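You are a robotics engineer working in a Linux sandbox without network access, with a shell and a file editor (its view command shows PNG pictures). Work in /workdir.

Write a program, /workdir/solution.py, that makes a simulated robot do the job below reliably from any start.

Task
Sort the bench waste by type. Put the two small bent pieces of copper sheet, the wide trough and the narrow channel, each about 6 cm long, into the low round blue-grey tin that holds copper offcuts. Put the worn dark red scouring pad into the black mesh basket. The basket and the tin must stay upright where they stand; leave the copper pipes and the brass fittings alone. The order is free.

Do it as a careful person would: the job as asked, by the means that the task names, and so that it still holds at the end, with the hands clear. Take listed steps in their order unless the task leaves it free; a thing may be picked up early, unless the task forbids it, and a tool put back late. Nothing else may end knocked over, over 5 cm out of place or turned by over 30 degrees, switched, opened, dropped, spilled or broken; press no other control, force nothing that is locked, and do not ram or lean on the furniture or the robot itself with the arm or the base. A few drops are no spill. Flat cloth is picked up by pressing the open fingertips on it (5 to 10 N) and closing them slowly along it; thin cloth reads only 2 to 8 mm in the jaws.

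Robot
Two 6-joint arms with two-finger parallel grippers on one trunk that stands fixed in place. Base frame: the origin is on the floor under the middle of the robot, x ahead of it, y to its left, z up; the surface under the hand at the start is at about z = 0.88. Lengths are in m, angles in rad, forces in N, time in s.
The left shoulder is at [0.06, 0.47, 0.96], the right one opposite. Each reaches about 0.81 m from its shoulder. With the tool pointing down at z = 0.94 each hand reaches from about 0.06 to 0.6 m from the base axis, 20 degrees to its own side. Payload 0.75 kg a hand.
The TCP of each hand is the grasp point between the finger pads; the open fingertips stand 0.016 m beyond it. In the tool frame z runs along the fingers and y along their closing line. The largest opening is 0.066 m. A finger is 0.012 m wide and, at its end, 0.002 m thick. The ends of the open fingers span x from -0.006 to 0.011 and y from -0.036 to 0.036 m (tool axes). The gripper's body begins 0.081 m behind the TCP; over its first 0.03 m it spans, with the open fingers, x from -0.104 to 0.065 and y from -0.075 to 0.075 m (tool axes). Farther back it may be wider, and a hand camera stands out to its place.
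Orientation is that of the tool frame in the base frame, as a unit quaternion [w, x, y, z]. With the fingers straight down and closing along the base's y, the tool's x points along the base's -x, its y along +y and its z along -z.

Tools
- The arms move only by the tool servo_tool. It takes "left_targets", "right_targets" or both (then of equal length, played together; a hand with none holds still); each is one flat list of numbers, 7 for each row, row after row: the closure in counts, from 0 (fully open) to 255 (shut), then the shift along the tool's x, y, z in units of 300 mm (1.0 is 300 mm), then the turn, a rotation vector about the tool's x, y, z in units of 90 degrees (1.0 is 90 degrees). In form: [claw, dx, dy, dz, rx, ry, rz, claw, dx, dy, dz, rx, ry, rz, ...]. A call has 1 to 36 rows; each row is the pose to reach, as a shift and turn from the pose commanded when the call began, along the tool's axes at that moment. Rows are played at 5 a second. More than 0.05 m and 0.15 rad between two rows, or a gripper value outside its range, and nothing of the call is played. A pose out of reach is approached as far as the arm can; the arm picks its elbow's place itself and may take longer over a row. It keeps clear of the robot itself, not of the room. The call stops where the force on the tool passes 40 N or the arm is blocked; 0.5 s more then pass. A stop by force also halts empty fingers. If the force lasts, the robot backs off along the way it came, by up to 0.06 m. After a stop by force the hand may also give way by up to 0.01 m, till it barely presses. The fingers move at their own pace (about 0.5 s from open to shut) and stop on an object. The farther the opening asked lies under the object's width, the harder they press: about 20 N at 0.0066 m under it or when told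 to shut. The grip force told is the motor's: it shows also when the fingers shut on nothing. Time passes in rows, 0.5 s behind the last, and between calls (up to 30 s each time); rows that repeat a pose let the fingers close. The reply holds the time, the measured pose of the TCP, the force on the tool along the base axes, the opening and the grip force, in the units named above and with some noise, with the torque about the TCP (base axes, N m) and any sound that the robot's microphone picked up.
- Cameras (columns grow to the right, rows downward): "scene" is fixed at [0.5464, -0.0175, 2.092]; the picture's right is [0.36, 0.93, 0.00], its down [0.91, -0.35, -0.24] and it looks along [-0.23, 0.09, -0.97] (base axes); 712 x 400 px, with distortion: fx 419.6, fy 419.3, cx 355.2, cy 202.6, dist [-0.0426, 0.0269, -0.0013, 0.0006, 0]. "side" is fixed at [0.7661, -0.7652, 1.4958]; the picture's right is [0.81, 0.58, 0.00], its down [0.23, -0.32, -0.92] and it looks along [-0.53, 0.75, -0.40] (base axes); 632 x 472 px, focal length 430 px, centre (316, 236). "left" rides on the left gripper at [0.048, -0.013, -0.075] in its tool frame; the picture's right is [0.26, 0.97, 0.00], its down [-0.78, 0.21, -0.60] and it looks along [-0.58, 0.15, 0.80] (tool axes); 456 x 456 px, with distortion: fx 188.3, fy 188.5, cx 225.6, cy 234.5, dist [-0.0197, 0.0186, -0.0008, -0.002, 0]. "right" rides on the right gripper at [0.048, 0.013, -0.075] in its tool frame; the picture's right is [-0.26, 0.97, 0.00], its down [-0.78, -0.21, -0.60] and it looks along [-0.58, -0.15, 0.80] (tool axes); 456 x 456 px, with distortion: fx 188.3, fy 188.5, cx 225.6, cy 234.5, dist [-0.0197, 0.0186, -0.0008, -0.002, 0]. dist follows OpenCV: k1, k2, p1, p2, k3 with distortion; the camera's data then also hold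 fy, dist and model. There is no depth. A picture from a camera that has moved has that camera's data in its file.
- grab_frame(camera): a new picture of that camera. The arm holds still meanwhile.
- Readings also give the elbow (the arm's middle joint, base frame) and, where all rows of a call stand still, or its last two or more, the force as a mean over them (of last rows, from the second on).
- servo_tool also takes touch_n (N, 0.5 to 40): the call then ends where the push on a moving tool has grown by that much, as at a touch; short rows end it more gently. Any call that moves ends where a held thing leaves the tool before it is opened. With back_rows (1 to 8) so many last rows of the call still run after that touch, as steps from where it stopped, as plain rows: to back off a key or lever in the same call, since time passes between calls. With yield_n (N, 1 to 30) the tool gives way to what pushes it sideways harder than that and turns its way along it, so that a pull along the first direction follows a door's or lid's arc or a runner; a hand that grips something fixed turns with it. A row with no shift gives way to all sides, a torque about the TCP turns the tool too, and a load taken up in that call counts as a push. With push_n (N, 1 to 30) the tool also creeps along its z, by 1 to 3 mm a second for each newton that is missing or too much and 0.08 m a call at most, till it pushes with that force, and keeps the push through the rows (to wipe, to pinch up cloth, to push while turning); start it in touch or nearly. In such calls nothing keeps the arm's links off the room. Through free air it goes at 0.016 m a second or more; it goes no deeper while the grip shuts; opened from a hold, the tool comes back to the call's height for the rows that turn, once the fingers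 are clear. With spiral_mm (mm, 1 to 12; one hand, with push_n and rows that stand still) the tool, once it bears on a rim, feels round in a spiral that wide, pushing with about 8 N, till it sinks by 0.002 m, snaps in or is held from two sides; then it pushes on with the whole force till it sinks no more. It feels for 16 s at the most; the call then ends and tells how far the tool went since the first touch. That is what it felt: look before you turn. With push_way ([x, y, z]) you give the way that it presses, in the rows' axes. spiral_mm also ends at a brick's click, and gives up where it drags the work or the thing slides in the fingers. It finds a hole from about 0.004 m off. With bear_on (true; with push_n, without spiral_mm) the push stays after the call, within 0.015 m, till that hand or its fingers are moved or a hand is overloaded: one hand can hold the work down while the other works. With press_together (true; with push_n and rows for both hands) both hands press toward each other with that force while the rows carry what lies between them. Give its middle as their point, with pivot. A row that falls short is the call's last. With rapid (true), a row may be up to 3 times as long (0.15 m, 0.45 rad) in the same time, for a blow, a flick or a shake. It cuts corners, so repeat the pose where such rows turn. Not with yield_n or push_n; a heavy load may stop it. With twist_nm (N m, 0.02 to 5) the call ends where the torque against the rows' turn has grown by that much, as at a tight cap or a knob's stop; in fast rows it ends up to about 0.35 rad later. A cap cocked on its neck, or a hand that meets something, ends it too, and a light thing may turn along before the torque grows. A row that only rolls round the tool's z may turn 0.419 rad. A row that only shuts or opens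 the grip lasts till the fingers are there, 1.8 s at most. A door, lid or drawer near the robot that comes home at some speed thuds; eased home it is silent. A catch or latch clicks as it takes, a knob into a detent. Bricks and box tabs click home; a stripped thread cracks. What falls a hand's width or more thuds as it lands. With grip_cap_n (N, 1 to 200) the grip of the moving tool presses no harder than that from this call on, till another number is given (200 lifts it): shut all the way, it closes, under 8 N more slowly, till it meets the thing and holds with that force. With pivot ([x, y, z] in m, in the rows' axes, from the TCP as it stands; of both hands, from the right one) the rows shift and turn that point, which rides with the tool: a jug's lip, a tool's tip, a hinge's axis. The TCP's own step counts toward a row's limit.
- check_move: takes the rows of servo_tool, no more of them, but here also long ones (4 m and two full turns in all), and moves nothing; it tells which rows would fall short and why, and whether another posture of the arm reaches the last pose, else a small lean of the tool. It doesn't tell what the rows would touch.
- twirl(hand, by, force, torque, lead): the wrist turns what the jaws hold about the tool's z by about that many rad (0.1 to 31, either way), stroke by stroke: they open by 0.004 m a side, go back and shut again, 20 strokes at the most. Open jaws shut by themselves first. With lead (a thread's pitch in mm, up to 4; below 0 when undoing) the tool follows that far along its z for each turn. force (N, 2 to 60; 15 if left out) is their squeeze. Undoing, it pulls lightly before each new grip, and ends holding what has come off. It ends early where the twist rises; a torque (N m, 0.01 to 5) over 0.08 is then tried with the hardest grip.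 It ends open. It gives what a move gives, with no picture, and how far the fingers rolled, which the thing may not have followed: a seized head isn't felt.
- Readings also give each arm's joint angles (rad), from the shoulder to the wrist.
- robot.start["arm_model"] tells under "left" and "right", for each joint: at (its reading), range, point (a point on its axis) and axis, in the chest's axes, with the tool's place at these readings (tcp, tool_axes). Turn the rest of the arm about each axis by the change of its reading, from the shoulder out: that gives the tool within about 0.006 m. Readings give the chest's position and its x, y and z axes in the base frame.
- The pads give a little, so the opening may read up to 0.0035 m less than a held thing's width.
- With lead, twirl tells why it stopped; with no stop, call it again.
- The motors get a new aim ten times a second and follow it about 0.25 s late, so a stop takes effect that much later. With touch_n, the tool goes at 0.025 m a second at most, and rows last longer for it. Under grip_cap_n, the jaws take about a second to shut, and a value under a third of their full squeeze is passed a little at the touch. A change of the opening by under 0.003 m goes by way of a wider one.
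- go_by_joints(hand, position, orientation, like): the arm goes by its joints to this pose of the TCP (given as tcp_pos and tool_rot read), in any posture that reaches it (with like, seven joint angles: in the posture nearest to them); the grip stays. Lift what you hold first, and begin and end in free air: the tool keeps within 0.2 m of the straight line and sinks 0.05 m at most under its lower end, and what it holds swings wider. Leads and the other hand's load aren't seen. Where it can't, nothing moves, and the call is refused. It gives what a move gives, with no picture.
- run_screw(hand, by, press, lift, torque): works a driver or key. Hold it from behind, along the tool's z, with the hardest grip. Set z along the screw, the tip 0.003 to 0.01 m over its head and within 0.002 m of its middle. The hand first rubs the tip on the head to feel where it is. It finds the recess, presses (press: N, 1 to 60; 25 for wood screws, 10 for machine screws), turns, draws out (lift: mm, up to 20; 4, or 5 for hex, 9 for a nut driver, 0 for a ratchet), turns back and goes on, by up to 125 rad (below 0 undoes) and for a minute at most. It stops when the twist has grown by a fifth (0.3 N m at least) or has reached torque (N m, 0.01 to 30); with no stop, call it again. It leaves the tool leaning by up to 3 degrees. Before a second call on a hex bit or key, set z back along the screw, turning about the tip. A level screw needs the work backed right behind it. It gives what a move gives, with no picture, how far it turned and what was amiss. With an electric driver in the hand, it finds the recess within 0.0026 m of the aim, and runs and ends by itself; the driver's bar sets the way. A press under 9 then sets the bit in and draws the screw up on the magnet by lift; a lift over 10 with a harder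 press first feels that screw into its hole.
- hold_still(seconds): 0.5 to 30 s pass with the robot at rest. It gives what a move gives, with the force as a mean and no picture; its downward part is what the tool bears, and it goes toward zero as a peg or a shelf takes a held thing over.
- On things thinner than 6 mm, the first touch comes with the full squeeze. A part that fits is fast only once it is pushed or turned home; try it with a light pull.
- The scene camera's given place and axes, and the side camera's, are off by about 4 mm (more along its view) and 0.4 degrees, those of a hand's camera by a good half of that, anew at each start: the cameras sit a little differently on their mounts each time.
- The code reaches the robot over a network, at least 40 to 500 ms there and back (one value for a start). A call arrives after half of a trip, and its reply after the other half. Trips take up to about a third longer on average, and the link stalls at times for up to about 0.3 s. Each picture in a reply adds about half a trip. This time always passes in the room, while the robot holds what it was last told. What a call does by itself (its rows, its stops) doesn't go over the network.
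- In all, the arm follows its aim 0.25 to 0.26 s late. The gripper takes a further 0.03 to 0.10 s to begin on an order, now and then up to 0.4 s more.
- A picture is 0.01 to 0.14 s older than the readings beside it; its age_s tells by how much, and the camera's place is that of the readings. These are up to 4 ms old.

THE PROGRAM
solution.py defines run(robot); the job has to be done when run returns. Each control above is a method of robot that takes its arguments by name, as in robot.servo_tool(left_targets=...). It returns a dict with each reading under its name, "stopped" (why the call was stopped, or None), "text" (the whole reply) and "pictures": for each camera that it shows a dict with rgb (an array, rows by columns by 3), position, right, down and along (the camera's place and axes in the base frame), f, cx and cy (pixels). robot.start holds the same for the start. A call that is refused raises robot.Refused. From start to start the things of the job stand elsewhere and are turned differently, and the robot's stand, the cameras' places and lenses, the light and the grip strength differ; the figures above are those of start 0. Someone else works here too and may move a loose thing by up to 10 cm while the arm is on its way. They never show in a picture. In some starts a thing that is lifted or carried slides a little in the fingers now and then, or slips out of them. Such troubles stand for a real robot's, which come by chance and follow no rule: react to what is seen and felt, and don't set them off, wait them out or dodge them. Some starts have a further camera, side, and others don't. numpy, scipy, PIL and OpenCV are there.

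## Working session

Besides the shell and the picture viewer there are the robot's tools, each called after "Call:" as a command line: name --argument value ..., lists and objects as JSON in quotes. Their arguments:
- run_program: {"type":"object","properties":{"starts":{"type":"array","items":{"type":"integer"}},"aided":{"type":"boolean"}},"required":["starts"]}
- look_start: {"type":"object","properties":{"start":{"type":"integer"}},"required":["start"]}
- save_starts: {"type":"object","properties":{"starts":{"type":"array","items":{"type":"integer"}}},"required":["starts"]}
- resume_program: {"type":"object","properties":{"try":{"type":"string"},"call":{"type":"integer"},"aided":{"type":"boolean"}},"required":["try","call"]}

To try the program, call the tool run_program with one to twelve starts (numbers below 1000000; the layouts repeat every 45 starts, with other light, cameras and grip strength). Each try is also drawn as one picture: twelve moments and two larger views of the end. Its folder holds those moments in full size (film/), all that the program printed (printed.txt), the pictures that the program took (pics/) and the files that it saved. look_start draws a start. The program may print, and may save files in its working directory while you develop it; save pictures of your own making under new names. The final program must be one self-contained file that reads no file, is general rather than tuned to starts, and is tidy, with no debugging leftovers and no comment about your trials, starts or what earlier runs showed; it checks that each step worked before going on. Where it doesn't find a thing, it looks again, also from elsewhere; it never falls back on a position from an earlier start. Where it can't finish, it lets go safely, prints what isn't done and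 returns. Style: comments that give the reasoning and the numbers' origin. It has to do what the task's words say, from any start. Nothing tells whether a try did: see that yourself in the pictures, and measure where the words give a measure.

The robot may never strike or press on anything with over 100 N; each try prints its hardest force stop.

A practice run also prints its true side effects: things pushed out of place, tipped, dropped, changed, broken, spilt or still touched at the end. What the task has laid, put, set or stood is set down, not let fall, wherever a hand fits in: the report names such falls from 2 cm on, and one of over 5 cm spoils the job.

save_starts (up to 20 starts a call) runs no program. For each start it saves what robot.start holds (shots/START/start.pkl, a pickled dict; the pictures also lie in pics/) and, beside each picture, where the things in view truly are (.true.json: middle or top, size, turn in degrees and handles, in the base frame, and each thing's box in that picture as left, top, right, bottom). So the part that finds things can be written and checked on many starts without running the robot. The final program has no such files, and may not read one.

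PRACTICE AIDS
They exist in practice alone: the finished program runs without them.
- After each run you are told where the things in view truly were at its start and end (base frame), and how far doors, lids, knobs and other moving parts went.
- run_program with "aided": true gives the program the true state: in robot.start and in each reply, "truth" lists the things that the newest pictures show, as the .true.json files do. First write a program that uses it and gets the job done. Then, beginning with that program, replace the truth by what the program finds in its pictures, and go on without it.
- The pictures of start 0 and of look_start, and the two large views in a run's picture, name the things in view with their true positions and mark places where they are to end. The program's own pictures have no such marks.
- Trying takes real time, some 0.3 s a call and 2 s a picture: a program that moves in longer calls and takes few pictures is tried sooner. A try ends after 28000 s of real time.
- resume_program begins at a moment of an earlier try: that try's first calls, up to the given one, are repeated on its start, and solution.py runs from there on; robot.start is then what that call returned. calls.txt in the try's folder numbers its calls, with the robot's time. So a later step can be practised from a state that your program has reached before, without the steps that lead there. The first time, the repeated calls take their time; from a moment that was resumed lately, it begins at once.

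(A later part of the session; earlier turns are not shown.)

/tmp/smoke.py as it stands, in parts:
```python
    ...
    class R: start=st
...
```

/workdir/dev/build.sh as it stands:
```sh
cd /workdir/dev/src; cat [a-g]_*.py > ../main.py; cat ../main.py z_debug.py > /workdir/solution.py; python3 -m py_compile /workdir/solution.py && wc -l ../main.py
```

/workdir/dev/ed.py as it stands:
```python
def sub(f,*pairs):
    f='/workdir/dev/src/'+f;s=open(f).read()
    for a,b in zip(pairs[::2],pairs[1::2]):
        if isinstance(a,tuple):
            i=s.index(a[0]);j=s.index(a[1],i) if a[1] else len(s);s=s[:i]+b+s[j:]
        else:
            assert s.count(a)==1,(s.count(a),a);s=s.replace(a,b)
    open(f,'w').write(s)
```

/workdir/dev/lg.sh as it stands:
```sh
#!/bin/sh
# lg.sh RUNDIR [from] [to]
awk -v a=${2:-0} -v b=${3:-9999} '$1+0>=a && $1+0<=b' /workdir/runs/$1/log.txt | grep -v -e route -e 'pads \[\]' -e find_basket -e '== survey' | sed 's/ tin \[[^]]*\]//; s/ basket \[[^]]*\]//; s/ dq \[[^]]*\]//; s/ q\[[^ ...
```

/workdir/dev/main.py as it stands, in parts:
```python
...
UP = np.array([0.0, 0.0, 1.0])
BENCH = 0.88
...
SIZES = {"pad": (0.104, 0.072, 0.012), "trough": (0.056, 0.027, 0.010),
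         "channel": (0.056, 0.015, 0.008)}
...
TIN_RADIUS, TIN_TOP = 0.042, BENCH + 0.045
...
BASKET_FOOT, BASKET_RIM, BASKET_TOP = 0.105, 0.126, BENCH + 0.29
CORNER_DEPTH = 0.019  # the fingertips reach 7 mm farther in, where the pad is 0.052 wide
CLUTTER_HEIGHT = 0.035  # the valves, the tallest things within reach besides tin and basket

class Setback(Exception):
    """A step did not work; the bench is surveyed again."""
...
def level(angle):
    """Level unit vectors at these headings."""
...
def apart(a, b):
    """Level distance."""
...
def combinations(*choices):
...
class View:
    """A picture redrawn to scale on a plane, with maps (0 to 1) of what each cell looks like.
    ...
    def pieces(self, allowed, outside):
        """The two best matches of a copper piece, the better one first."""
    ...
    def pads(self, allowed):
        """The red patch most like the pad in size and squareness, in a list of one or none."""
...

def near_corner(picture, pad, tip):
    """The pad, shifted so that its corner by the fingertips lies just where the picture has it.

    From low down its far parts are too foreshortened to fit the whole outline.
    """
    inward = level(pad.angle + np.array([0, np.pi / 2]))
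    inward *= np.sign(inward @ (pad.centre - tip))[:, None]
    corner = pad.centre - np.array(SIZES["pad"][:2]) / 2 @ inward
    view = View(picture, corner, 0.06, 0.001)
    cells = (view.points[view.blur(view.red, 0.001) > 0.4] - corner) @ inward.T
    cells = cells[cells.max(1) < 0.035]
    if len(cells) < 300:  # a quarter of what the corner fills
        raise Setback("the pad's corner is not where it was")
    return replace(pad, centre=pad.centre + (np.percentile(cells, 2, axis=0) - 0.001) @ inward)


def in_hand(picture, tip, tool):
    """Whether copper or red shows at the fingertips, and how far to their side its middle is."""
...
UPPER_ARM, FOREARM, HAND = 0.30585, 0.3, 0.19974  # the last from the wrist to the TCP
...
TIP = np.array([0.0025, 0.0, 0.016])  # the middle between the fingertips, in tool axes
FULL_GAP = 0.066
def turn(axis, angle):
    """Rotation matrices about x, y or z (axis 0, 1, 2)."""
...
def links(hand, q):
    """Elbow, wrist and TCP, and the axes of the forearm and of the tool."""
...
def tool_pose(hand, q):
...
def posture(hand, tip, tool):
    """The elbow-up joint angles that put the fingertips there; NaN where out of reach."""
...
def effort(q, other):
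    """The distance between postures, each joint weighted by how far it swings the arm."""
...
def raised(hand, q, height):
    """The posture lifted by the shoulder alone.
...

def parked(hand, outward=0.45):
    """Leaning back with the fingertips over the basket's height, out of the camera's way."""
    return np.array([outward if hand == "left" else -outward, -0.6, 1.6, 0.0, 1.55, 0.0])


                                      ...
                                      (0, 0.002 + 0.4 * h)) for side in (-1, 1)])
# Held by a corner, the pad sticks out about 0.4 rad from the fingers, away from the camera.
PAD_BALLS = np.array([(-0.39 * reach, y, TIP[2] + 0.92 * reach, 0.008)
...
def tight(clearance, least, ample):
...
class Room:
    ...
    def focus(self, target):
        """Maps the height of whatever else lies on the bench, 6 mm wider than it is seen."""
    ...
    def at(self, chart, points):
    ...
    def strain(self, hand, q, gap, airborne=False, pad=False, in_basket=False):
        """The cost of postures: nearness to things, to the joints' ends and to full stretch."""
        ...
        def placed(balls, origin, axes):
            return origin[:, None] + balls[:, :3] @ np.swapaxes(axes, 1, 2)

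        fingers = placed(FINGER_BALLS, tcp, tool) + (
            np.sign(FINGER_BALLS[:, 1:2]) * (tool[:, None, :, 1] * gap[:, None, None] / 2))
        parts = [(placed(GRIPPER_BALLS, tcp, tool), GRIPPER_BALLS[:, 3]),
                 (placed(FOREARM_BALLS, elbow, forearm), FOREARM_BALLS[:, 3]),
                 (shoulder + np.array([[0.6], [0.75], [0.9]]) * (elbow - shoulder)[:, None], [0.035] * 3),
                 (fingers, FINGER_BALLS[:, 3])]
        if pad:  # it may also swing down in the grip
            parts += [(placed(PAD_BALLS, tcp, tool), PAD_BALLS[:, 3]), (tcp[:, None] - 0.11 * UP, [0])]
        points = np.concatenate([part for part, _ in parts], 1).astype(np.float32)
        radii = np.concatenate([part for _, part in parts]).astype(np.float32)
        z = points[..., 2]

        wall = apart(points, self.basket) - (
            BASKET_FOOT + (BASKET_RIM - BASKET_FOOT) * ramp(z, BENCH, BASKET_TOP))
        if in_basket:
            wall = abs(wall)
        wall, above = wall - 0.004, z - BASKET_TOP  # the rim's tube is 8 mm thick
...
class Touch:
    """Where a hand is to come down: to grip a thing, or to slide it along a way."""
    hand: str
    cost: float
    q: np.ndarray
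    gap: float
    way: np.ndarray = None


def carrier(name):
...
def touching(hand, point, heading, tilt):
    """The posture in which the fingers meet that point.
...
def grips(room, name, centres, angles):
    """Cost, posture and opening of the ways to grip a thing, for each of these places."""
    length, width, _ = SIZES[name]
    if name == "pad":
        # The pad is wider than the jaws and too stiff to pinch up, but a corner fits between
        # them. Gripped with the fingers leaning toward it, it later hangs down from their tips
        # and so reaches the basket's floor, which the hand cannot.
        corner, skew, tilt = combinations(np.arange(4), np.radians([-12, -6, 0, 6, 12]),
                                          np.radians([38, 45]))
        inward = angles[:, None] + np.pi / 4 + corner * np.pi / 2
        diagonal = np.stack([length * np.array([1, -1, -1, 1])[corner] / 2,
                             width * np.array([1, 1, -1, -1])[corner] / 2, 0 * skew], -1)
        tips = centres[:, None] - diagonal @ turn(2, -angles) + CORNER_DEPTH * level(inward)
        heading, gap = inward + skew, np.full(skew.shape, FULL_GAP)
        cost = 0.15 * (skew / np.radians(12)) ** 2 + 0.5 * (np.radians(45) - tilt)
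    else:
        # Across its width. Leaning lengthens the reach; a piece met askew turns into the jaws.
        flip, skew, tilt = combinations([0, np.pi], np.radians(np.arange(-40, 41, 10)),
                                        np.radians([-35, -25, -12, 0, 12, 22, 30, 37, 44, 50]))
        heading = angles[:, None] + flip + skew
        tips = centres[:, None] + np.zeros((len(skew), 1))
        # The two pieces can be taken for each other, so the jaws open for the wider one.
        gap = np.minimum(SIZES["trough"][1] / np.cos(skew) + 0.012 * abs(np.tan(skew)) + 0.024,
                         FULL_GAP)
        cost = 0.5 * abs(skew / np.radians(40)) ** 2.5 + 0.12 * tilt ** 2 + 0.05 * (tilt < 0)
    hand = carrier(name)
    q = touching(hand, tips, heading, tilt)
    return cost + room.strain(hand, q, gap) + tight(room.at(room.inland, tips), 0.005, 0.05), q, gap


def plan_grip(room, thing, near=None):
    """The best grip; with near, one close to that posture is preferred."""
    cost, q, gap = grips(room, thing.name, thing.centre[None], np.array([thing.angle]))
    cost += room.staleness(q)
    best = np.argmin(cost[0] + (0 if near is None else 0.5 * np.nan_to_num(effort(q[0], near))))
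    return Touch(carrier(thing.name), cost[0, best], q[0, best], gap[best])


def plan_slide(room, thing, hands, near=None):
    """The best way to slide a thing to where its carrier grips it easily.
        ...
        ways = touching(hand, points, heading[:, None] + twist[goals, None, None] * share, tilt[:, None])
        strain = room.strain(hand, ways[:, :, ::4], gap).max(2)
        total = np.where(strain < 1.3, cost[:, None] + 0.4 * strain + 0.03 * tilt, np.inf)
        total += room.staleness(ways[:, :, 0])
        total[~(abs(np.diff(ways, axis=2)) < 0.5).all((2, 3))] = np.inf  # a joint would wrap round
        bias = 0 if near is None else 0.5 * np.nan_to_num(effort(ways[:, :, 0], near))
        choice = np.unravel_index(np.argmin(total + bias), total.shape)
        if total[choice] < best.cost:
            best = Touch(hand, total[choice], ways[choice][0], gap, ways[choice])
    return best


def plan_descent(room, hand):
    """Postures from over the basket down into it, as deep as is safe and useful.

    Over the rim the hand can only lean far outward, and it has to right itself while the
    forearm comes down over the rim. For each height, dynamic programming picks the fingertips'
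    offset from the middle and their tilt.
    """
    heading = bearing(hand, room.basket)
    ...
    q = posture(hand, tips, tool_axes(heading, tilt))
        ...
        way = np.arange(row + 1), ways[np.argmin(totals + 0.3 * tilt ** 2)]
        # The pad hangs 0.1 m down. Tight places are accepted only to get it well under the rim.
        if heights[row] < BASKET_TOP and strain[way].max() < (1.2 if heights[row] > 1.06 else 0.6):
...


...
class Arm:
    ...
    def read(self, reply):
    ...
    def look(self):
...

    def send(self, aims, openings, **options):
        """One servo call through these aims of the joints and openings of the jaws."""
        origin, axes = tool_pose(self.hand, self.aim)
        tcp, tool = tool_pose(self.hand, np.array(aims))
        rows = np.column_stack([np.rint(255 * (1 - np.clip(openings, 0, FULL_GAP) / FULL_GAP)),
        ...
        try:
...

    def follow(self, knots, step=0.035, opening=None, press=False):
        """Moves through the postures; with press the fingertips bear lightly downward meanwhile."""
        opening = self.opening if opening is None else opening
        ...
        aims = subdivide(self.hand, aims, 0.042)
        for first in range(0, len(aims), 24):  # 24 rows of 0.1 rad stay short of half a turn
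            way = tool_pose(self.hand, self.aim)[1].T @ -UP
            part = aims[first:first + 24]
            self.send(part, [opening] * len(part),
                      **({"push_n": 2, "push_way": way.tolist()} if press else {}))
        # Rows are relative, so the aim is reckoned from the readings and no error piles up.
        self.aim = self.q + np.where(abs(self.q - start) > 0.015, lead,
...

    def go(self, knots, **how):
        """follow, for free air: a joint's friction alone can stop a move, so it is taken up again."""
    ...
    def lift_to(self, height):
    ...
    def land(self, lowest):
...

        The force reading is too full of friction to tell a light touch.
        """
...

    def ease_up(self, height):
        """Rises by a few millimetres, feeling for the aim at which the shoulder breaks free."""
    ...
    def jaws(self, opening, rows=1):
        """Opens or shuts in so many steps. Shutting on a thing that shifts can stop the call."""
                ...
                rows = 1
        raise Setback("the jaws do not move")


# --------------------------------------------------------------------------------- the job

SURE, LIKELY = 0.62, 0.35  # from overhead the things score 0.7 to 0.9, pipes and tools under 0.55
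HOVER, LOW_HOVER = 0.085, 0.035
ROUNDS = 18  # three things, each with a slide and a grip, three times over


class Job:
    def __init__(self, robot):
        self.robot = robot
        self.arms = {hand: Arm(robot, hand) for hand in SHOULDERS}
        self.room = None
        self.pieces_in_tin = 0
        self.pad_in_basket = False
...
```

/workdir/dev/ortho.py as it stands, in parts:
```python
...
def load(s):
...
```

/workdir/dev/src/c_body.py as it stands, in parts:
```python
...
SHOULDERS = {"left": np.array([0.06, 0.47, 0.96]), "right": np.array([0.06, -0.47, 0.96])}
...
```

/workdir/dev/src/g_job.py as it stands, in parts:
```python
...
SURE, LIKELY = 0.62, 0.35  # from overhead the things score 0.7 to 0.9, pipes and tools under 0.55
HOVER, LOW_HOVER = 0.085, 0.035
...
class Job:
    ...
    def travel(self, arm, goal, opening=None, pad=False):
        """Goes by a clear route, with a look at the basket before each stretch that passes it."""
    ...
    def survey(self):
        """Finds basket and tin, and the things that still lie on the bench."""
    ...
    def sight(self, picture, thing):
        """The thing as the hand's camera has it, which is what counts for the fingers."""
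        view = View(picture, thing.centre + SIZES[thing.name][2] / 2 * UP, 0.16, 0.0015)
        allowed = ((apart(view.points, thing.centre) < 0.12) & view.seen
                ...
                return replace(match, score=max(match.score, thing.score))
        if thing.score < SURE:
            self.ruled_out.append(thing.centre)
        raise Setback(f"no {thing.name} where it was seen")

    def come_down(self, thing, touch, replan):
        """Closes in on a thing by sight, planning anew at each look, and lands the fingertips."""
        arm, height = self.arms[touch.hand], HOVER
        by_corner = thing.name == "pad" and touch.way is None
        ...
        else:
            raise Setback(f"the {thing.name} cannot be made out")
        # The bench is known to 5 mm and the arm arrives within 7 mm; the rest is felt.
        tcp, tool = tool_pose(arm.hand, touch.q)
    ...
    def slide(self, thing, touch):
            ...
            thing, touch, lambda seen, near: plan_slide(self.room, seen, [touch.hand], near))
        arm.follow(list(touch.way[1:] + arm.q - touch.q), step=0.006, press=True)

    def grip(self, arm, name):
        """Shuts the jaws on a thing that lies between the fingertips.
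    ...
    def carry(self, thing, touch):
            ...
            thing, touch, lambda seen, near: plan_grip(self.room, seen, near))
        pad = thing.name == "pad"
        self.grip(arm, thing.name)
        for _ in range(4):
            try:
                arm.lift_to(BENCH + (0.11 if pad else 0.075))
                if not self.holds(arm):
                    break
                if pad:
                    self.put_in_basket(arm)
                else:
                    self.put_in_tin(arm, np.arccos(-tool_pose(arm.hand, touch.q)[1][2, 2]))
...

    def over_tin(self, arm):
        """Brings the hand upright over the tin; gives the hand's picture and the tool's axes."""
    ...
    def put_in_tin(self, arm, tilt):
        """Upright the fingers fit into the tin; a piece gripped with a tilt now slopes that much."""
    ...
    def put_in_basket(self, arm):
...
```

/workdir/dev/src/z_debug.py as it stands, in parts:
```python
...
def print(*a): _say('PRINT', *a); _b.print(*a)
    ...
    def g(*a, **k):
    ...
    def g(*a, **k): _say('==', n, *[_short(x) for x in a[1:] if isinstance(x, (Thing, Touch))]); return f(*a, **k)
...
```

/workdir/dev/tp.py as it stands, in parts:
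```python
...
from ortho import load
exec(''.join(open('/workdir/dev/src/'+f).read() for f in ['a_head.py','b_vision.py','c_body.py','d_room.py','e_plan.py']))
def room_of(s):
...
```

```bash
cd /workdir/runs; for d in 017* 018*; do echo $d $(awk '/put_in_basket/{f=1} f&&/jaws/{print $4,$5,$6,$7; f=0}' $d/log.txt); done; cd ../dev; for d in 018_start13 018_start9; do sh lg.sh $d | grep -A14 -e 'carry trough' -e 'carry channel' -e 'slide trough' -e 'slide channel' | grep -v -e 'pic scene' | cut -c1-135 | head -64; done
```

```text
017_start0 [0.397 0.17 0.985] F
017_start1 [0.412 0.157 0.997] F
017_start2 [0.386 0.269 0.971] F
017_start4 [ 0.331 -0.029 0.881]
017_start5 [0.345 0.274 0.979] F
017_start6 [0.331 0.222 0.976] F
018_start0 [0.397 0.177 0.994] F
018_start13 [0.442 0.211 0.998] F
018_start2 [ 0.297 -0.052 0.883] [0.403 0.26 0.981] F
018_start5 [0.35 0.273 0.975] F
018_start6 [ 0.437 -0.105 0.888] [ 0.439 -0.113 0.886] [0.439 0.182 0.991] F
018_start9 [0.365 0.287 0.976] F
 92.9 == slide trough(0.6125 -0.0050 a90 s0.91) Touch(right c0.49 tilt50 hd40 d0.574 gap0.003 by [-0.15 0. ])
 97.7 r go [ 0.52 -0.489 1.206] err [ 3. -2. 5.] F [-14. 0. -12.] g 0.0453 
100.1 r go [ 0.649 -0.268 1.106] err [-0. 0. -6.] F [-20. -7. -8.] g 0.0453 
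102.9 r go [0.63 0.002 0.974] err [ 2. -0. 2.] F [-22. -19. -2.] g 0.0453 
102.9 pic right call 58 trough [0.61, -0.007, 0.884] channel [0.577, -0.087, 0.884] pad [0.467, 0.242, 0.89]
102.9 pieces [channel(0.6185 0.0010 a100 s0.21), channel(0.6335 0.0055 a160 s0.16)] 
102.9 PRINT Looking again: no trough where it was seen.
107.0 r go [ 0.644 -0.291 1.122] err [-2. -1. -1.] F [22. 8. 7.] g 0.03 
109.6 r go [ 0.491 -0.512 1.204] err [ 2. -0. -5.] F [15. -1. 10.] g 0.03 
112.1 r go [ 0.283 -0.579 1.223] err [-2. 0. 0.] F [ 8. -1. 10.] g 0.03 
112.1 find_tin [[ 0.388 -0.22 0.88 ], 0.959] 
112.1 pieces [trough(0.6125 -0.0050 a90 s0.91), channel(0.5775 -0.0875 a160 s0.83)] 1.0s
--
112.1 == slide trough(0.6125 -0.0050 a90 s0.91) Touch(right c0.49 tilt50 hd40 d0.574 gap0.003 by [-0.15 0. ])
116.8 r go [ 0.509 -0.5 1.205] err [-0. -2. 2.] F [-14. 1. -11.] g 0.045 
119.5 r go [ 0.653 -0.263 1.105] err [ 1. 1. -3.] F [-20. -7. -8.] g 0.045 
122.3 r go [0.627 0.003 0.971] err [-1. 1. -0.] F [-21. -19. -2.] g 0.045 
122.3 pic right call 68 trough [0.61, -0.007, 0.884] channel [0.577, -0.087, 0.884] pad [0.467, 0.242, 0.89]
122.3 pieces [channel(0.6170 -0.0005 a105 s0.44), channel(0.6305 0.0100 a170 s0.21)] 1.1s
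122.3 PRINT Looking again: no trough where it was seen.
126.8 r go [ 0.644 -0.288 1.121] err [-0. 1. -0.] F [22. 8. 7.] g 0.0298 
129.5 r go [ 0.491 -0.51 1.207] err [ 2. 0. -1.] F [16. 0. 10.] g 0.0298 
132.0 r go [ 0.283 -0.58 1.22 ] err [-2. -1. -3.] F [ 7. -2. 9.] g 0.0298 
132.0 find_tin [[ 0.388 -0.22 0.88 ], 0.959] 
132.0 pieces [trough(0.6125 -0.0050 a90 s0.91), channel(0.5775 -0.0875 a160 s0.84)] 
--
132.0 == slide trough(0.6125 -0.0050 a90 s0.91) Touch(right c0.49 tilt50 hd40 d0.574 gap0.003 by [-0.15 0. ])
136.4 r go [ 0.507 -0.499 1.208] err [-1. -2. 6.] F [-14. 1. -11.] g 0.045 
139.1 r go [ 0.654 -0.262 1.104] err [ 2. 1. -5.] F [-20. -7. -8.] g 0.045 
142.0 r go [0.627 0.004 0.971] err [0. 1. 0.] F [-23. -20. -2.] g 0.045 
142.0 pic right call 78 trough [0.61, -0.007, 0.884] channel [0.577, -0.087, 0.884] pad [0.467, 0.242, 0.89]
142.0 pieces [channel(0.6170 0.0010 a105 s0.32), channel(0.6320 0.0055 a160 s0.20)] 
142.0 PRINT Looking again: no trough where it was seen.
146.2 r go [ 0.647 -0.289 1.119] err [ 1. -1. -2.] F [22. 6. 8.] g 0.0302 
149.1 r go [ 0.487 -0.514 1.204] err [-3. -3. -4.] F [15. -1. 10.] g 0.0302 
151.6 r go [ 0.286 -0.578 1.221] err [ 1. 1. -2.] F [ 8. -2. 10.] g 0.0302 
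151.6 find_tin [[ 0.388 -0.22 0.88 ], 0.959] 
151.6 pieces [trough(0.6125 -0.0050 a90 s0.91), channel(0.5775 -0.0875 a160 s0.83)] 
--
151.6 == slide trough(0.6125 -0.0050 a90 s0.91) Touch(right c0.49 tilt50 hd40 d0.574 gap0.003 by [-0.15 0. ])
156.4 r go [ 0.511 -0.493 1.206] err [1. 0. 4.] F [-14. -0. -11.] g 0.0451 
159.1 r go [ 0.65 -0.259 1.106] err [-1. 1. -3.] F [-20. -7. -7.] g 0.0451 
161.9 r go [0.626 0.004 0.968] err [-1. 1. -3.] F [-22. -18. -2.] g 0.0451 
161.9 pic right call 88 trough [0.61, -0.007, 0.884] channel [0.577, -0.087, 0.884] pad [0.467, 0.242, 0.89]
161.9 pieces [channel(0.6140 0.0025 a110 s0.58), channel(0.6245 0.0205 a50 s0.23)] 1.1s
161.9 plan_slide Touch(right c0.56 tilt50 hd40 d0.581 gap0.003 by [-0.2 -0.025]) 
165.2 r go [0.629 0.009 0.919] err [ 1. -1. -1.] F [-25. -22. -2.] g 0.0451 
165.2 pic right call 90 trough [0.61, -0.007, 0.884] channel [0.577, -0.087, 0.884] pad [0.467, 0.242, 0.89]
165.2 pieces [channel(0.6110 -0.0065 a85 s0.84), channel(0.5975 0.0175 a150 s0.33)] 
165.2 plan_slide Touch(right c0.46 tilt50 hd40 d0.572 gap0.003 by [-0.125 0. ]) 
168.3 r go [ 0.621 -0. 0.893] err [-3. 0. -5.] F [-16. -12. 0.] g 0.004 
171.2 r land [ 0.621 -0. 0.89 ] low 0.873 893.1 890.2 890.1 890.1 F [-21. -18. 1.]
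176.6 r go [0.511 0.005 0.89 ] err [17. 6. 1.] F [7. 6. 6.] g 0.0035 press
--
187.5 == carry trough(0.5075 0.0000 a90 s0.87) Touch(right c0.09 tilt44 hd80 d0.543 gap0.054)
192.4 r go [ 0.536 -0.342 1.147] err [ 3. -3. 1.] F [-16. -3. -9.] g 0.0543 
195.8 r go [0.51 0.013 0.968] err [-2. 3. -1.] F [-17. -14. -0.] g 0.0543 
195.8 pic right call 105 trough [0.506, 0.0, 0.884] channel [0.577, -0.087, 0.884] pad [0.467, 0.242, 0.89]
195.8 pieces [channel(0.5045 0.0075 a110 s0.71), trough(0.4895 0.0030 a10 s0.37)] 
195.8 plan_grip Touch(right c0.23 tilt50 hd90 d0.552 gap0.057) 
197.9 r go [0.508 0.017 0.919] err [ 1. -0. -1.] F [-21. -14. 0.] g 0.0569 
197.9 pic right call 107 trough [0.506, 0.0, 0.884] channel [0.577, -0.087, 0.884] pad [0.467, 0.242, 0.89]
197.9 pieces [channel(0.5075 -0.0045 a95 s0.90), channel(0.4925 -0.0210 a175 s0.29)] 
197.9 plan_grip Touch(right c0.09 tilt44 hd85 d0.549 gap0.054) 
 98.8 == carry channel(0.5425 -0.1450 a170 s0.83) Touch(right c0.02 tilt22 hd-10 d0.545 gap0.051)
105.9 r go [ 0.555 -0.144 0.967] err [ 5. -2. -1.] F [-15. -13. -4.] g 0.051 
105.9 pic right call 53 trough [0.535, -0.025, 0.884] channel [0.54, -0.139, 0.884] pad [0.379, 0.29, 0.89]
105.9 pieces [channel(0.5395 -0.1375 a170 s0.93), channel(0.5920 -0.2395 a175 s0.48)] 
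105.9 plan_grip Touch(right c0.02 tilt22 hd-10 d0.547 gap0.051) 
108.2 r go [ 0.546 -0.135 0.919] err [-0. 1. 2.] F [ 2. -0. 4.] g 0.051 
108.2 pic right call 55 trough [0.535, -0.025, 0.884] channel [0.54, -0.139, 0.884] pad [0.379, 0.29, 0.89]
108.2 pieces [channel(0.5410 -0.1390 a170 s0.95), channel(0.5410 -0.0295 a150 s0.55)] 
108.2 plan_grip Touch(right c0.02 tilt22 hd-10 d0.547 gap0.051) 
110.3 r go [ 0.545 -0.14 0.893] err [-1. -2. -2.] F [-14. -10. -0.] g 0.051 
115.0 r land [ 0.545 -0.141 0.882] low 0.870 893.3 892.3 884.2 881.9 882.0 882.0 F [-3. -1. 3.]
116.9 r jaws [ 0.545 -0.141 0.882] F [-14. -10. 1.] g 0.0149 28.9
118.5 r go [ 0.549 -0.138 0.96 ] err [ 0. -1. 5.] F [ 7. 6. -3.] g 0.0149 
118.5 == put_in_tin
121.0 r go [ 0.343 -0.134 0.966] err [ 1. -2. -4.] F [12. 13. 1.] g 0.0149 
--
134.5 == slide trough(0.5375 -0.0275 a130 s0.81) Touch(right c0.31 tilt43 hd68 d0.540 gap0.003 by [-0.05 -0.125])
144.4 r go [ 0.554 -0.015 0.971] err [ 8. -2. 1.] F [-10. -8. 2.] g 0.045 
144.4 pic right call 76 trough [0.535, -0.025, 0.884] channel [0.321, -0.132, 0.894] pad [0.379, 0.29, 0.89]
144.4 pieces [channel(0.5330 -0.0215 a140 s0.58), channel(0.5270 0.0040 a85 s0.17)] 1.2s
144.4 plan_slide Touch(right c0.31 tilt43 hd68 d0.541 gap0.003 by [-0.05 -0.125]) 1.7s
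148.7 r go [ 0.538 -0.008 0.916] err [-3. -0. -4.] F [4. 3. 6.] g 0.045 
148.7 pic right call 78 trough [0.535, -0.025, 0.884] channel [0.321, -0.132, 0.894] pad [0.379, 0.29, 0.89]
148.7 pieces [channel(0.5270 -0.0260 a140 s0.94), channel(0.5240 -0.0440 a20 s0.28)] 
148.7 plan_slide Touch(right c0.30 tilt43 hd69 d0.534 gap0.003 by [-0.05 -0.125]) 4.1s
155.2 r go [ 0.534 -0.013 0.899] err [1. 0. 1.] F [1. 0. 5.] g 0.004 
159.7 r land [ 0.532 -0.014 0.885] low 0.872 898.6 893.7 889.3 885.4 884.5 884.6 F [2. 0. 7.]
165.2 r go [ 0.488 -0.132 0.885] err [6. 7. 1.] F [12. 10. 9.] g 0.0039 press
166.7 r go [ 0.489 -0.136 0.92 ] err [ -4. -7. -29.] F [ 9. 5. -6.] g 0.0041 
173.8 r go [ 0.287 -0.581 1.223] err [ 1. -2. -0.] F [ 2. 0. -10.] g 0.0299 
--
173.8 == carry trough(0.4925 -0.1400 a150 s0.86) Touch(right c0.04 tilt30 hd-30 d0.526 gap0.051)
180.9 r go [ 0.503 -0.139 0.963] err [ 3. -1. -5.] F [-13. -14. -3.] g 0.0511 
180.9 pic right call 91 trough [0.493, -0.136, 0.884] channel [0.321, -0.132, 0.894] pad [0.379, 0.29, 0.89]
180.9 pieces [trough(0.4925 -0.1325 a145 s0.96), channel(0.5285 -0.2540 a95 s0.48)] 1.0s
180.9 plan_grip Touch(right c0.05 tilt30 hd-25 d0.523 gap0.054) 
183.4 r go [ 0.498 -0.133 0.917] err [-2. -1. -0.] F [3. 2. 5.] g 0.0541 
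183.4 pic right call 93 trough [0.493, -0.136, 0.884] channel [0.321, -0.132, 0.894] pad [0.379, 0.29, 0.89]
183.4 pieces [trough(0.4925 -0.1325 a145 s0.89), channel(0.5570 -0.2330 a140 s0.23)] 
183.4 plan_grip Touch(right c0.05 tilt30 hd-25 d0.523 gap0.054) 
185.7 r go [ 0.499 -0.131 0.897] err [1. 3. 1.] F [-14. -14. -0.] g 0.0541 
191.1 r land [ 0.499 -0.131 0.884] low 0.871 896.8 894.2 888.1 885.9 883.8 883.7 883.7 F [-5. -4. 5.]
192.9 r jaws [ 0.499 -0.132 0.884] F [-4. -4. 5.] g 0.0256 28.9
194.2 r jaws [ 0.499 -0.131 0.884] F [-4. -3. 6.] g 0.0347 0.7
196.8 r ease 883.7 883.6 883.8 887.1
198.5 r jaws [ 0.499 -0.131 0.888] F [10. 12. 1.] g 0.0004 28.7
```

```bash
cd /workdir/dev; cp -r src /tmp/src_v2; PYTHONPATH=. python3 - <<'E'
from ed import sub
sub('a_head.py',"CORNER_DEPTH = 0.019  # the fingertips reach 7 mm farther in, where the pad is 0.052 wide\n","")
sub('b_vision.py',('def near_corner','    inward = level'),'''def near_corner(picture, pad, near):
    """The pad, shifted so that its corner by that point lies just where the picture has it.

    From low down its far parts are too foreshortened to fit the whole outline.
    """
''','(pad.centre - tip))','(pad.centre - near))')
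sub('c_body.py',('# Held by a corner, the pad',None),'''# Bunched in the jaws, the pad sticks out up to 0.07 m, most of it away from the camera.
PAD_BALLS = np.array([(x, side * y, TIP[2] + z, 0.006) for side in (-1, 1)
                      for x, y, z in ((-0.055, 0.01, 0.045), (-0.015, 0.04, 0.065), (0.045, 0.035, 0))])


''','def parked(','''def overlooking(hand, q, height):
    """The posture raised for a look at where its fingertips were.

    Leaning by over 30 degrees, the hand's camera would look past that place, so the hand first
    rights itself about the wrist.
    """
    _, wrist, tcp, _, tool = links(hand, q)
    excess = max(np.arccos(-tool[2, 2]) - np.radians(30), 0) * (tool[2, 0] < 0)
    righted = tool @ turn(1, excess)
    tip = wrist + righted @ (TIP + HAND * UP)
    return raised(hand, posture(hand, tip, righted), height + (tcp + tool @ TIP - tip)[2])


def parked(''')
sub('d_room.py','''        if pad:  # it may also swing down in the grip
            parts += [(placed(PAD_BALLS, tcp, tool), PAD_BALLS[:, 3]), (tcp[:, None] - 0.11 * UP, [0])]
''','''        if pad:  # it may also swing down in the grip
            parts += [(placed(PAD_BALLS, tcp, tool), PAD_BALLS[:, 3]), (tcp[:, None] - 0.1 * UP, [0])]
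''')
sub('e_plan.py','''    gap: float
    way: np.ndarray = None
''','''    gap: float
    side: int = 0  # in a grip of the pad, which way along the tool's y the outer finger lies
    way: np.ndarray = None
''',
'"""Cost, posture and opening of the ways','"""Cost, posture, opening and side of the ways',
("        # The pad is wider than the jaws and too stiff","    else:\n        # Across"),
'''        # The pad is wider than the jaws, and fingers on top of it only skid. So one finger
        # stands 0.016 m beside an edge and the other on top. They stay 0.022 m from the near end,
        # so that the rest hangs down to the basket's floor, which the hand cannot reach.
        edge, side, skew, tilt = combinations(np.arange(4), [-1, 1], np.radians([-12, 0, 12]),
                                              np.radians([20, 30, 38, 45, 50]))
        outward = angles[:, None] + edge * np.pi / 2
        forward = outward - side * np.pi / 2
        across, along = np.where(edge % 2, [[width], [length]], [[length], [width]])[..., None] / 2
        beside = centres[:, None] + (across + 0.016) * level(outward) - (along - 0.022) * level(forward)
        heading, gap = forward + skew, np.full(skew.shape, FULL_GAP)
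        tips = beside - side[:, None] * FULL_GAP / 2 * level(heading + np.pi / 2)
        cost = 0.1 * (skew / np.radians(12)) ** 2 + 0.3 * abs(np.radians(42) - tilt)
''',
'''+ 0.12 * tilt ** 2 + 0.05 * (tilt < 0)
''','''+ 0.12 * tilt ** 2 + 0.05 * (tilt < 0)
        side = np.zeros(len(skew), int)
''',
'''    return cost + room.strain(hand, q, gap) + tight(room.at(room.inland, tips), 0.005, 0.05), q, gap
''','''    cost = cost + room.strain(hand, q, gap) + tight(room.at(room.inland, tips), 0.005, 0.05)
    return cost, q, gap, side
''',
'    cost, q, gap = grips(','    cost, q, gap, side = grips(',
'q[0, best], gap[best])','q[0, best], gap[best], side[best])',
'ways[choice][0], gap, ways[choice])','ways[choice][0], gap, way=ways[choice])',
'# The pad hangs 0.1 m down.','# The pad hangs 0.07 m down.')
sub('f_arm.py',
('        for first in range(0, len(aims), 24)','        # Rows are relative'),
'''        for first in range(0, len(aims), 24):  # 24 rows of 0.1 rad stay short of half a turn
            part = aims[first:first + 24]
            self.send(part, [opening] * len(part), press)
''',
'def follow(self, knots, step=0.035, opening=None, press=False):\n        """Moves through the postures; with press the fingertips bear lightly downward meanwhile."""',
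'def follow(self, knots, step=0.035, opening=None, press=0):\n        """Moves through the postures, bearing down with so many newtons meanwhile."""',
'''    def send(self, aims, openings, **options):
        """One servo call through these aims of the joints and openings of the jaws."""
        origin, axes = tool_pose(self.hand, self.aim)
''','''    def send(self, aims, openings, press=0):
        """One servo call through these aims of the joints and openings of the jaws."""
        origin, axes = tool_pose(self.hand, self.aim)
        options = {"push_n": press, "push_way": (-UP @ axes).tolist()} if press else {}
''',
('        The force reading is too full','    def ease_up'),
'''        The force reading is too full of friction to tell a light touch. A joint can stick for
        one dip and then jump, so a stall must last for two.
        """
        aims, heights = [self.aim], [self.tip[2]]
        for count in range(int(np.ceil((self.tip[2] - lowest) / 0.004)) + 3):
            if heights[-1] < lowest + 0.002:
                return
            aims.append(raised(self.hand, aims[-1], -0.004))
            self.send(aims[-1:], [self.opening])
            heights.append(self.tip[2])
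            if count > 1 and heights[-3] - heights[-1] < 0.0015:
                return self.send([aims[-3]], [self.opening])  # takes the pressure off again

''',
'''        raise Setback("the jaws do not move")
''','''        raise Setback("the jaws do not move")

    def bunch(self, side):
        """Pins the pad with 7 N under one finger while the one on that side sweeps it up.

        The hand shifts by half the jaws' travel, so that the pinning finger stands still.
        """
        openings = np.clip(np.linspace(1.4, -0.15, 20), 0, 1) * FULL_GAP
        tcp, tool = tool_pose(self.hand, self.aim)
        shifts = -side * (FULL_GAP - np.maximum(openings, SIZES["pad"][2]))[:, None] / 2 * tool[:, 1]
        try:
            self.send(posture(self.hand, tcp + tool @ TIP + shifts, tool), openings, press=7)
        except Stopped:
            self.jaws(0.0)
        self.aim = self.q.copy()
''')
sub('g_job.py',
("        view = View(picture, thing.centre + SIZES[thing.name][2] / 2 * UP, 0.16, 0.0015)","        if thing.score < SURE:\n            self.ruled_out"),
'''        pad = thing.name == "pad"
        view = View(picture, thing.centre + SIZES[thing.name][2] / 2 * UP, 0.16, 0.0015)
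        # Seen aslant a pipe can pass for a piece, so one that has moved far is sought from above.
        allowed = ((apart(view.points, thing.centre) < (0.12 if pad else 0.04)) & view.seen
                   & (apart(view.points, self.room.tin) > TIN_RADIUS))
        for match in view.pads(allowed) if pad else view.pieces(allowed, view.copper)[:1]:
            # From close by the pieces score over 0.7 and a coil of pipe up to 0.6.
            if match.score > (0.45 if thing.score > SURE or pad else 0.66):
                return replace(match, score=max(match.score, thing.score))
''',
("        arm, height = self.arms[touch.hand], HOVER","        else:\n            raise Setback(f\"the {thing.name} cannot be made out"),
'''        arm, low = self.arms[touch.hand], False
        for _ in range(6):
            self.travel(arm, raised(arm.hand, touch.q, LOW_HOVER) if low
                        else overlooking(arm.hand, touch.q, HOVER), opening=max(touch.gap, 0.045))
            try:
                seen = self.close_look(arm, thing, touch) if low else self.sight(arm.look(), thing)
            except Setback:
                self.tried.append(touch.q)
                raise
            error = apart(seen.centre, thing.centre)
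            thing, earlier, touch = seen, touch, replan(seen, touch.q)
            if touch.cost > 1.6:
                raise Setback(f"the {thing.name} lies out of reach")
            settled = effort(touch.q, earlier.q) < 0.2 and error < 0.028
            # A fingertip cannot miss the pad's top, so sliding it needs no close look.
            if settled and (low or (thing.name == "pad" and touch.way is not None)):
                break
            low = settled
''',
'    def come_down(','''    def close_look(self, arm, thing, touch):
        """From just above, the view is so flat that it tells left from right best."""
        if thing.name == "pad":
            behind_outer_finger = arm.tip + arm.tool @ [0.05, touch.side * FULL_GAP / 2, 0]
            seen = near_corner(arm.look(), thing, behind_outer_finger)
        else:
            seen = self.sight(arm.look(), thing)
        shift, across = seen.centre - thing.centre, arm.tool[:, 1] * [1, 1, 0]
        if np.linalg.norm(shift) > 0.028:  # it has been moved
            return seen
        return replace(thing, centre=thing.centre + (shift + (shift @ across) * across) / 2)

    def come_down(''',
'step=0.006, press=True)','step=0.006, press=2)',
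('    def grip(self, arm, name):','    def over_tin'),
'''    def grip_piece(self, arm):
        """Shuts the jaws on a piece that lies between the fingertips.

        Held by its two edges, the trough rolls out of the jaws. Lifted a little, one finger
        passes over its flat side and the upturned side is pinched, which holds. Upside down it
        has no such side, so every third try does without.
        """
        arm.jaws(0.0, rows=4)
        for _ in range(2):
            if arm.gap > 0.02 and self.misses % 3:
                arm.jaws(arm.gap + 0.008)
                arm.ease_up(0.002)
                arm.jaws(0.0, rows=4)

    def holds(self, arm):
        """The pad's edge and the trough's side can read under 1 mm; then the camera tells."""
        return arm.gap > 0.004 or in_hand(arm.look(), arm.tip, arm.tool)[0]

    def carry(self, thing, touch):
        arm, thing, touch = self.come_down(
            thing, touch, lambda seen, near: plan_grip(self.room, seen, near))
        pad = thing.name == "pad"
        self.misses += 1
        if pad:
            arm.bunch(touch.side)
        else:
            self.grip_piece(arm)
        for attempt in range(4):
            try:
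                arm.lift_to(BENCH + (0.11 if pad else 0.075))
                if not self.holds(arm):
                    break
                # Bunched, the pad reads 4 to 8 mm. With less it hangs by its edge alone, which
                # is risked only on every third try.
                if pad and attempt == 0 and arm.gap < 0.0035 and self.misses % 3:
                    return self.lay_back(arm, touch, pad)
                if pad:
                    self.put_in_basket(arm)
                else:
                    self.put_in_tin(arm, np.arccos(-tool_pose(arm.hand, touch.q)[1][2, 2]))
                self.misses = 0
                return
            except Setback as setback:
                print(f"Carrying the {thing.name}: {setback}.")
        else:
            self.lay_back(arm, touch, pad)
        raise Setback(f"the {thing.name} is not in the hand")

    def lay_back(self, arm, touch, pad):
        self.travel(arm, raised(arm.hand, touch.q, 0.11 if pad else HOVER), pad=pad)
        arm.go([raised(arm.hand, touch.q, 0.02 if pad else 0.008)], step=0.015)
        arm.jaws(touch.gap, rows=2)

''')
E
sh build.sh; cat /tmp/smoke.py; python3 - <<'E'
import sys;sys.path.insert(0,'/workdir/dev')
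from main import *
for t in (-35,0,22,37,44,50):
  for hd in (0.7,0.1):
    q=touching('right',np.array([0.5 if t>20 else 0.35,-0.1 if t>20 else -0.2,0.88]),np.array(hd),np.array(np.radians(t)))
    o=overlooking('right',q,0.085);p,R=tool_pose('right',o);p0,R0=tool_pose('right',q)
    print(t,hd,(p+R@TIP-p0-R0@TIP).round(3),np.degrees(np.arccos(-R[2,2])).round(),(o-q).round(2))
E
```

```text
1150 ../main.py
exec(open('/workdir/dev/dv.py').read())
import pickle,time
for s in (2,9,13):
    st=pickle.load(open(f'/workdir/shots/{s}/start.pkl','rb'))
    class R: start=st
    j=Job(R);j.picture=lambda c:st['pictures'][c];j.survey();print(j.room.things,np.sum(j.other_copper));j.survey()
    for t in j.room.things:
        j.room.focus(t);t0=time.time();g=plan_grip(j.room,t);sl=plan_slide(j.room,t,list(SHOULDERS));print(t.name,t.score,g.cost,sl.cost,time.time()-t0)
    print(len(plan_descent(j.room,'left')),find_basket(st['pictures']['scene'],j.room.basket+[0.05,0.05,0]),j.room.basket)
-35 0.7 [0.005 0.005 0.084] 23.0 [-0.   -0.21  0.   -0.   -0.   -0.  ]
-35 0.1 [0.006 0.004 0.083] 25.0 [-0.   -0.21  0.   -0.    0.   -0.  ]
0 0.7 [0.006 0.005 0.086] 12.0 [-0.   -0.21 -0.    0.   -0.    0.  ]
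0 0.1 [0.006 0.005 0.086] 12.0 [-0.   -0.21  0.   -0.   -0.   -0.  ]
22 0.7 [0.004 0.003 0.086] 30.0 [ 0.   -0.15 -0.    0.    0.    0.  ]
22 0.1 [0.004 0.004 0.086] 29.0 [ 0.   -0.15  0.    0.    0.    0.  ]
37 0.7 [-0.011 -0.01   0.087] 40.0 [ 0.   -0.18  0.   -0.    0.12  0.  ]
37 0.1 [-0.017  0.003  0.086] 38.0 [ 0.   -0.18  0.    0.16  0.06 -0.11]
44 0.7 [-0.024 -0.021  0.088] 42.0 [ 0.   -0.22  0.   -0.    0.24  0.  ]
44 0.1 [-0.035  0.004  0.086] 40.0 [ 0.   -0.21 -0.    0.36  0.08 -0.28]
50 0.7 [-0.034 -0.028  0.089] 45.0 [ 0.   -0.26  0.   -0.02  0.35  0.02]
50 0.1 [-0.049  0.005  0.087] 41.0 [ 0.   -0.25 -0.    0.56  0.06 -0.44]
```

```bash
cd /workdir/dev; PYTHONPATH=. python3 - <<'E'
from ed import sub
sub('c_body.py','Leaning by over 30 degrees','Leaning by over 25 degrees','np.radians(30), 0)','np.radians(25), 0)')
E
sh build.sh; cat > /tmp/pp.py <<'E'
exec(open('/workdir/dev/dv.py').read())
import pickle,time
for s in range(35):
    st=pickle.load(open(f'/workdir/shots/{s}/start.pkl','rb'))
    class R: start=st
    j=Job(R);j.pictures=lambda:iter([st['pictures']['scene'],st['pictures']['side']])
    try:j.survey()
    except Setback as e: print(s,e);continue
    for t in j.room.things:
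        if t.name!='pad':continue
        j.room.focus(t);t0=time.time();g=plan_grip(j.room,t);R_=tool_pose('left',g.q)[1]
        o='%d grip %.2f tilt %.0f rel %.0f'%(s,g.cost,np.degrees(np.arccos(-R_[2,2])),(np.degrees(np.arctan2(R_[1,1],R_[0,1])-t.angle)+90+45)%180-45)
        if g.cost>0.3:
            sl=plan_slide(j.room,t,list(SHOULDERS));o+=' slide %.2f %s %s %.1fs'%(sl.cost,sl.hand,None if sl.way is None else (tool_pose(sl.hand,sl.way[-1])[0]-tool_pose(sl.hand,sl.way[0])[0]).round(2)[:2],time.time()-t0)
        try:d=plan_descent(j.room,'left');p,R_=tool_pose('left',d[-1]);o+='  depth %.3f tilt %.0f'%((p+R_@TIP)[2],np.degrees(np.arccos(-R_[2,2])))
        except Setback: o+=' NO DESCENT'
        print(o)
E
python3 /tmp/pp.py
```

```text
1150 ../main.py
0 grip 0.02 tilt 45 rel 90  depth 0.995 tilt 5
1 grip 0.15 tilt 38 rel 12  depth 0.995 tilt 5
2 grip 0.02 tilt 45 rel 0  depth 0.985 tilt 0
3 grip 0.04 tilt 45 rel -0  depth 0.985 tilt 5
4 grip 0.02 tilt 45 rel -0  depth 0.985 tilt 5
5 grip 0.04 tilt 45 rel 90  depth 0.985 tilt 5
6 grip 0.02 tilt 45 rel 90  depth 0.995 tilt 5
7 grip 0.02 tilt 45 rel -0  depth 0.985 tilt 5
8 grip 0.02 tilt 45 rel 90  depth 0.985 tilt 5
9 grip 0.02 tilt 45 rel 90  depth 0.985 tilt 5
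10 grip 0.02 tilt 45 rel 0  depth 0.975 tilt 5
11 grip 0.02 tilt 45 rel -0  depth 0.995 tilt 5
12 grip 0.02 tilt 45 rel -0  depth 0.985 tilt 5
13 grip 0.15 tilt 45 rel 78  depth 0.995 tilt 5
14 grip 0.02 tilt 45 rel 90  depth 0.975 tilt 5
15 grip 0.04 tilt 38 rel 0  depth 0.995 tilt 5
16 grip 0.02 tilt 45 rel 90  depth 0.985 tilt 5
17 grip 0.43 tilt 50 rel 78 slide 0.25 right [-0.02  0.  ] 3.3s  depth 0.995 tilt 5
18 grip 0.44 tilt 50 rel 78 slide 0.28 right [-0.07  0.05] 2.4s  depth 1.015 tilt 15
19 grip 0.02 tilt 45 rel 90  depth 1.005 tilt 10
20 grip 0.02 tilt 45 rel 90  depth 1.015 tilt 15
21 grip 0.02 tilt 45 rel 0  depth 1.005 tilt 10
22 grip 0.02 tilt 45 rel 90  depth 0.985 tilt 5
23 grip 0.14 tilt 45 rel 12  depth 0.975 tilt 5
24 grip 0.02 tilt 45 rel 90  depth 0.995 tilt 5
25 grip 0.02 tilt 38 rel -0  depth 0.985 tilt 5
26 grip 0.02 tilt 45 rel 90  depth 0.975 tilt 5
27 the basket or the tin cannot be found
28 grip 0.02 tilt 45 rel 90  depth 0.975 tilt 5
29 grip 0.02 tilt 45 rel 90  depth 0.985 tilt 5
30 grip 0.25 tilt 50 rel 90  depth 1.005 tilt 10
31 grip 0.46 tilt 50 rel 78 slide 0.26 right [0.   0.08] 4.1s  depth 0.995 tilt 5
32 grip 0.14 tilt 45 rel 12  depth 0.995 tilt 5
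33 grip 0.02 tilt 38 rel 0  depth 0.985 tilt 5
34 grip 0.12 tilt 45 rel 78  depth 0.985 tilt 5
```

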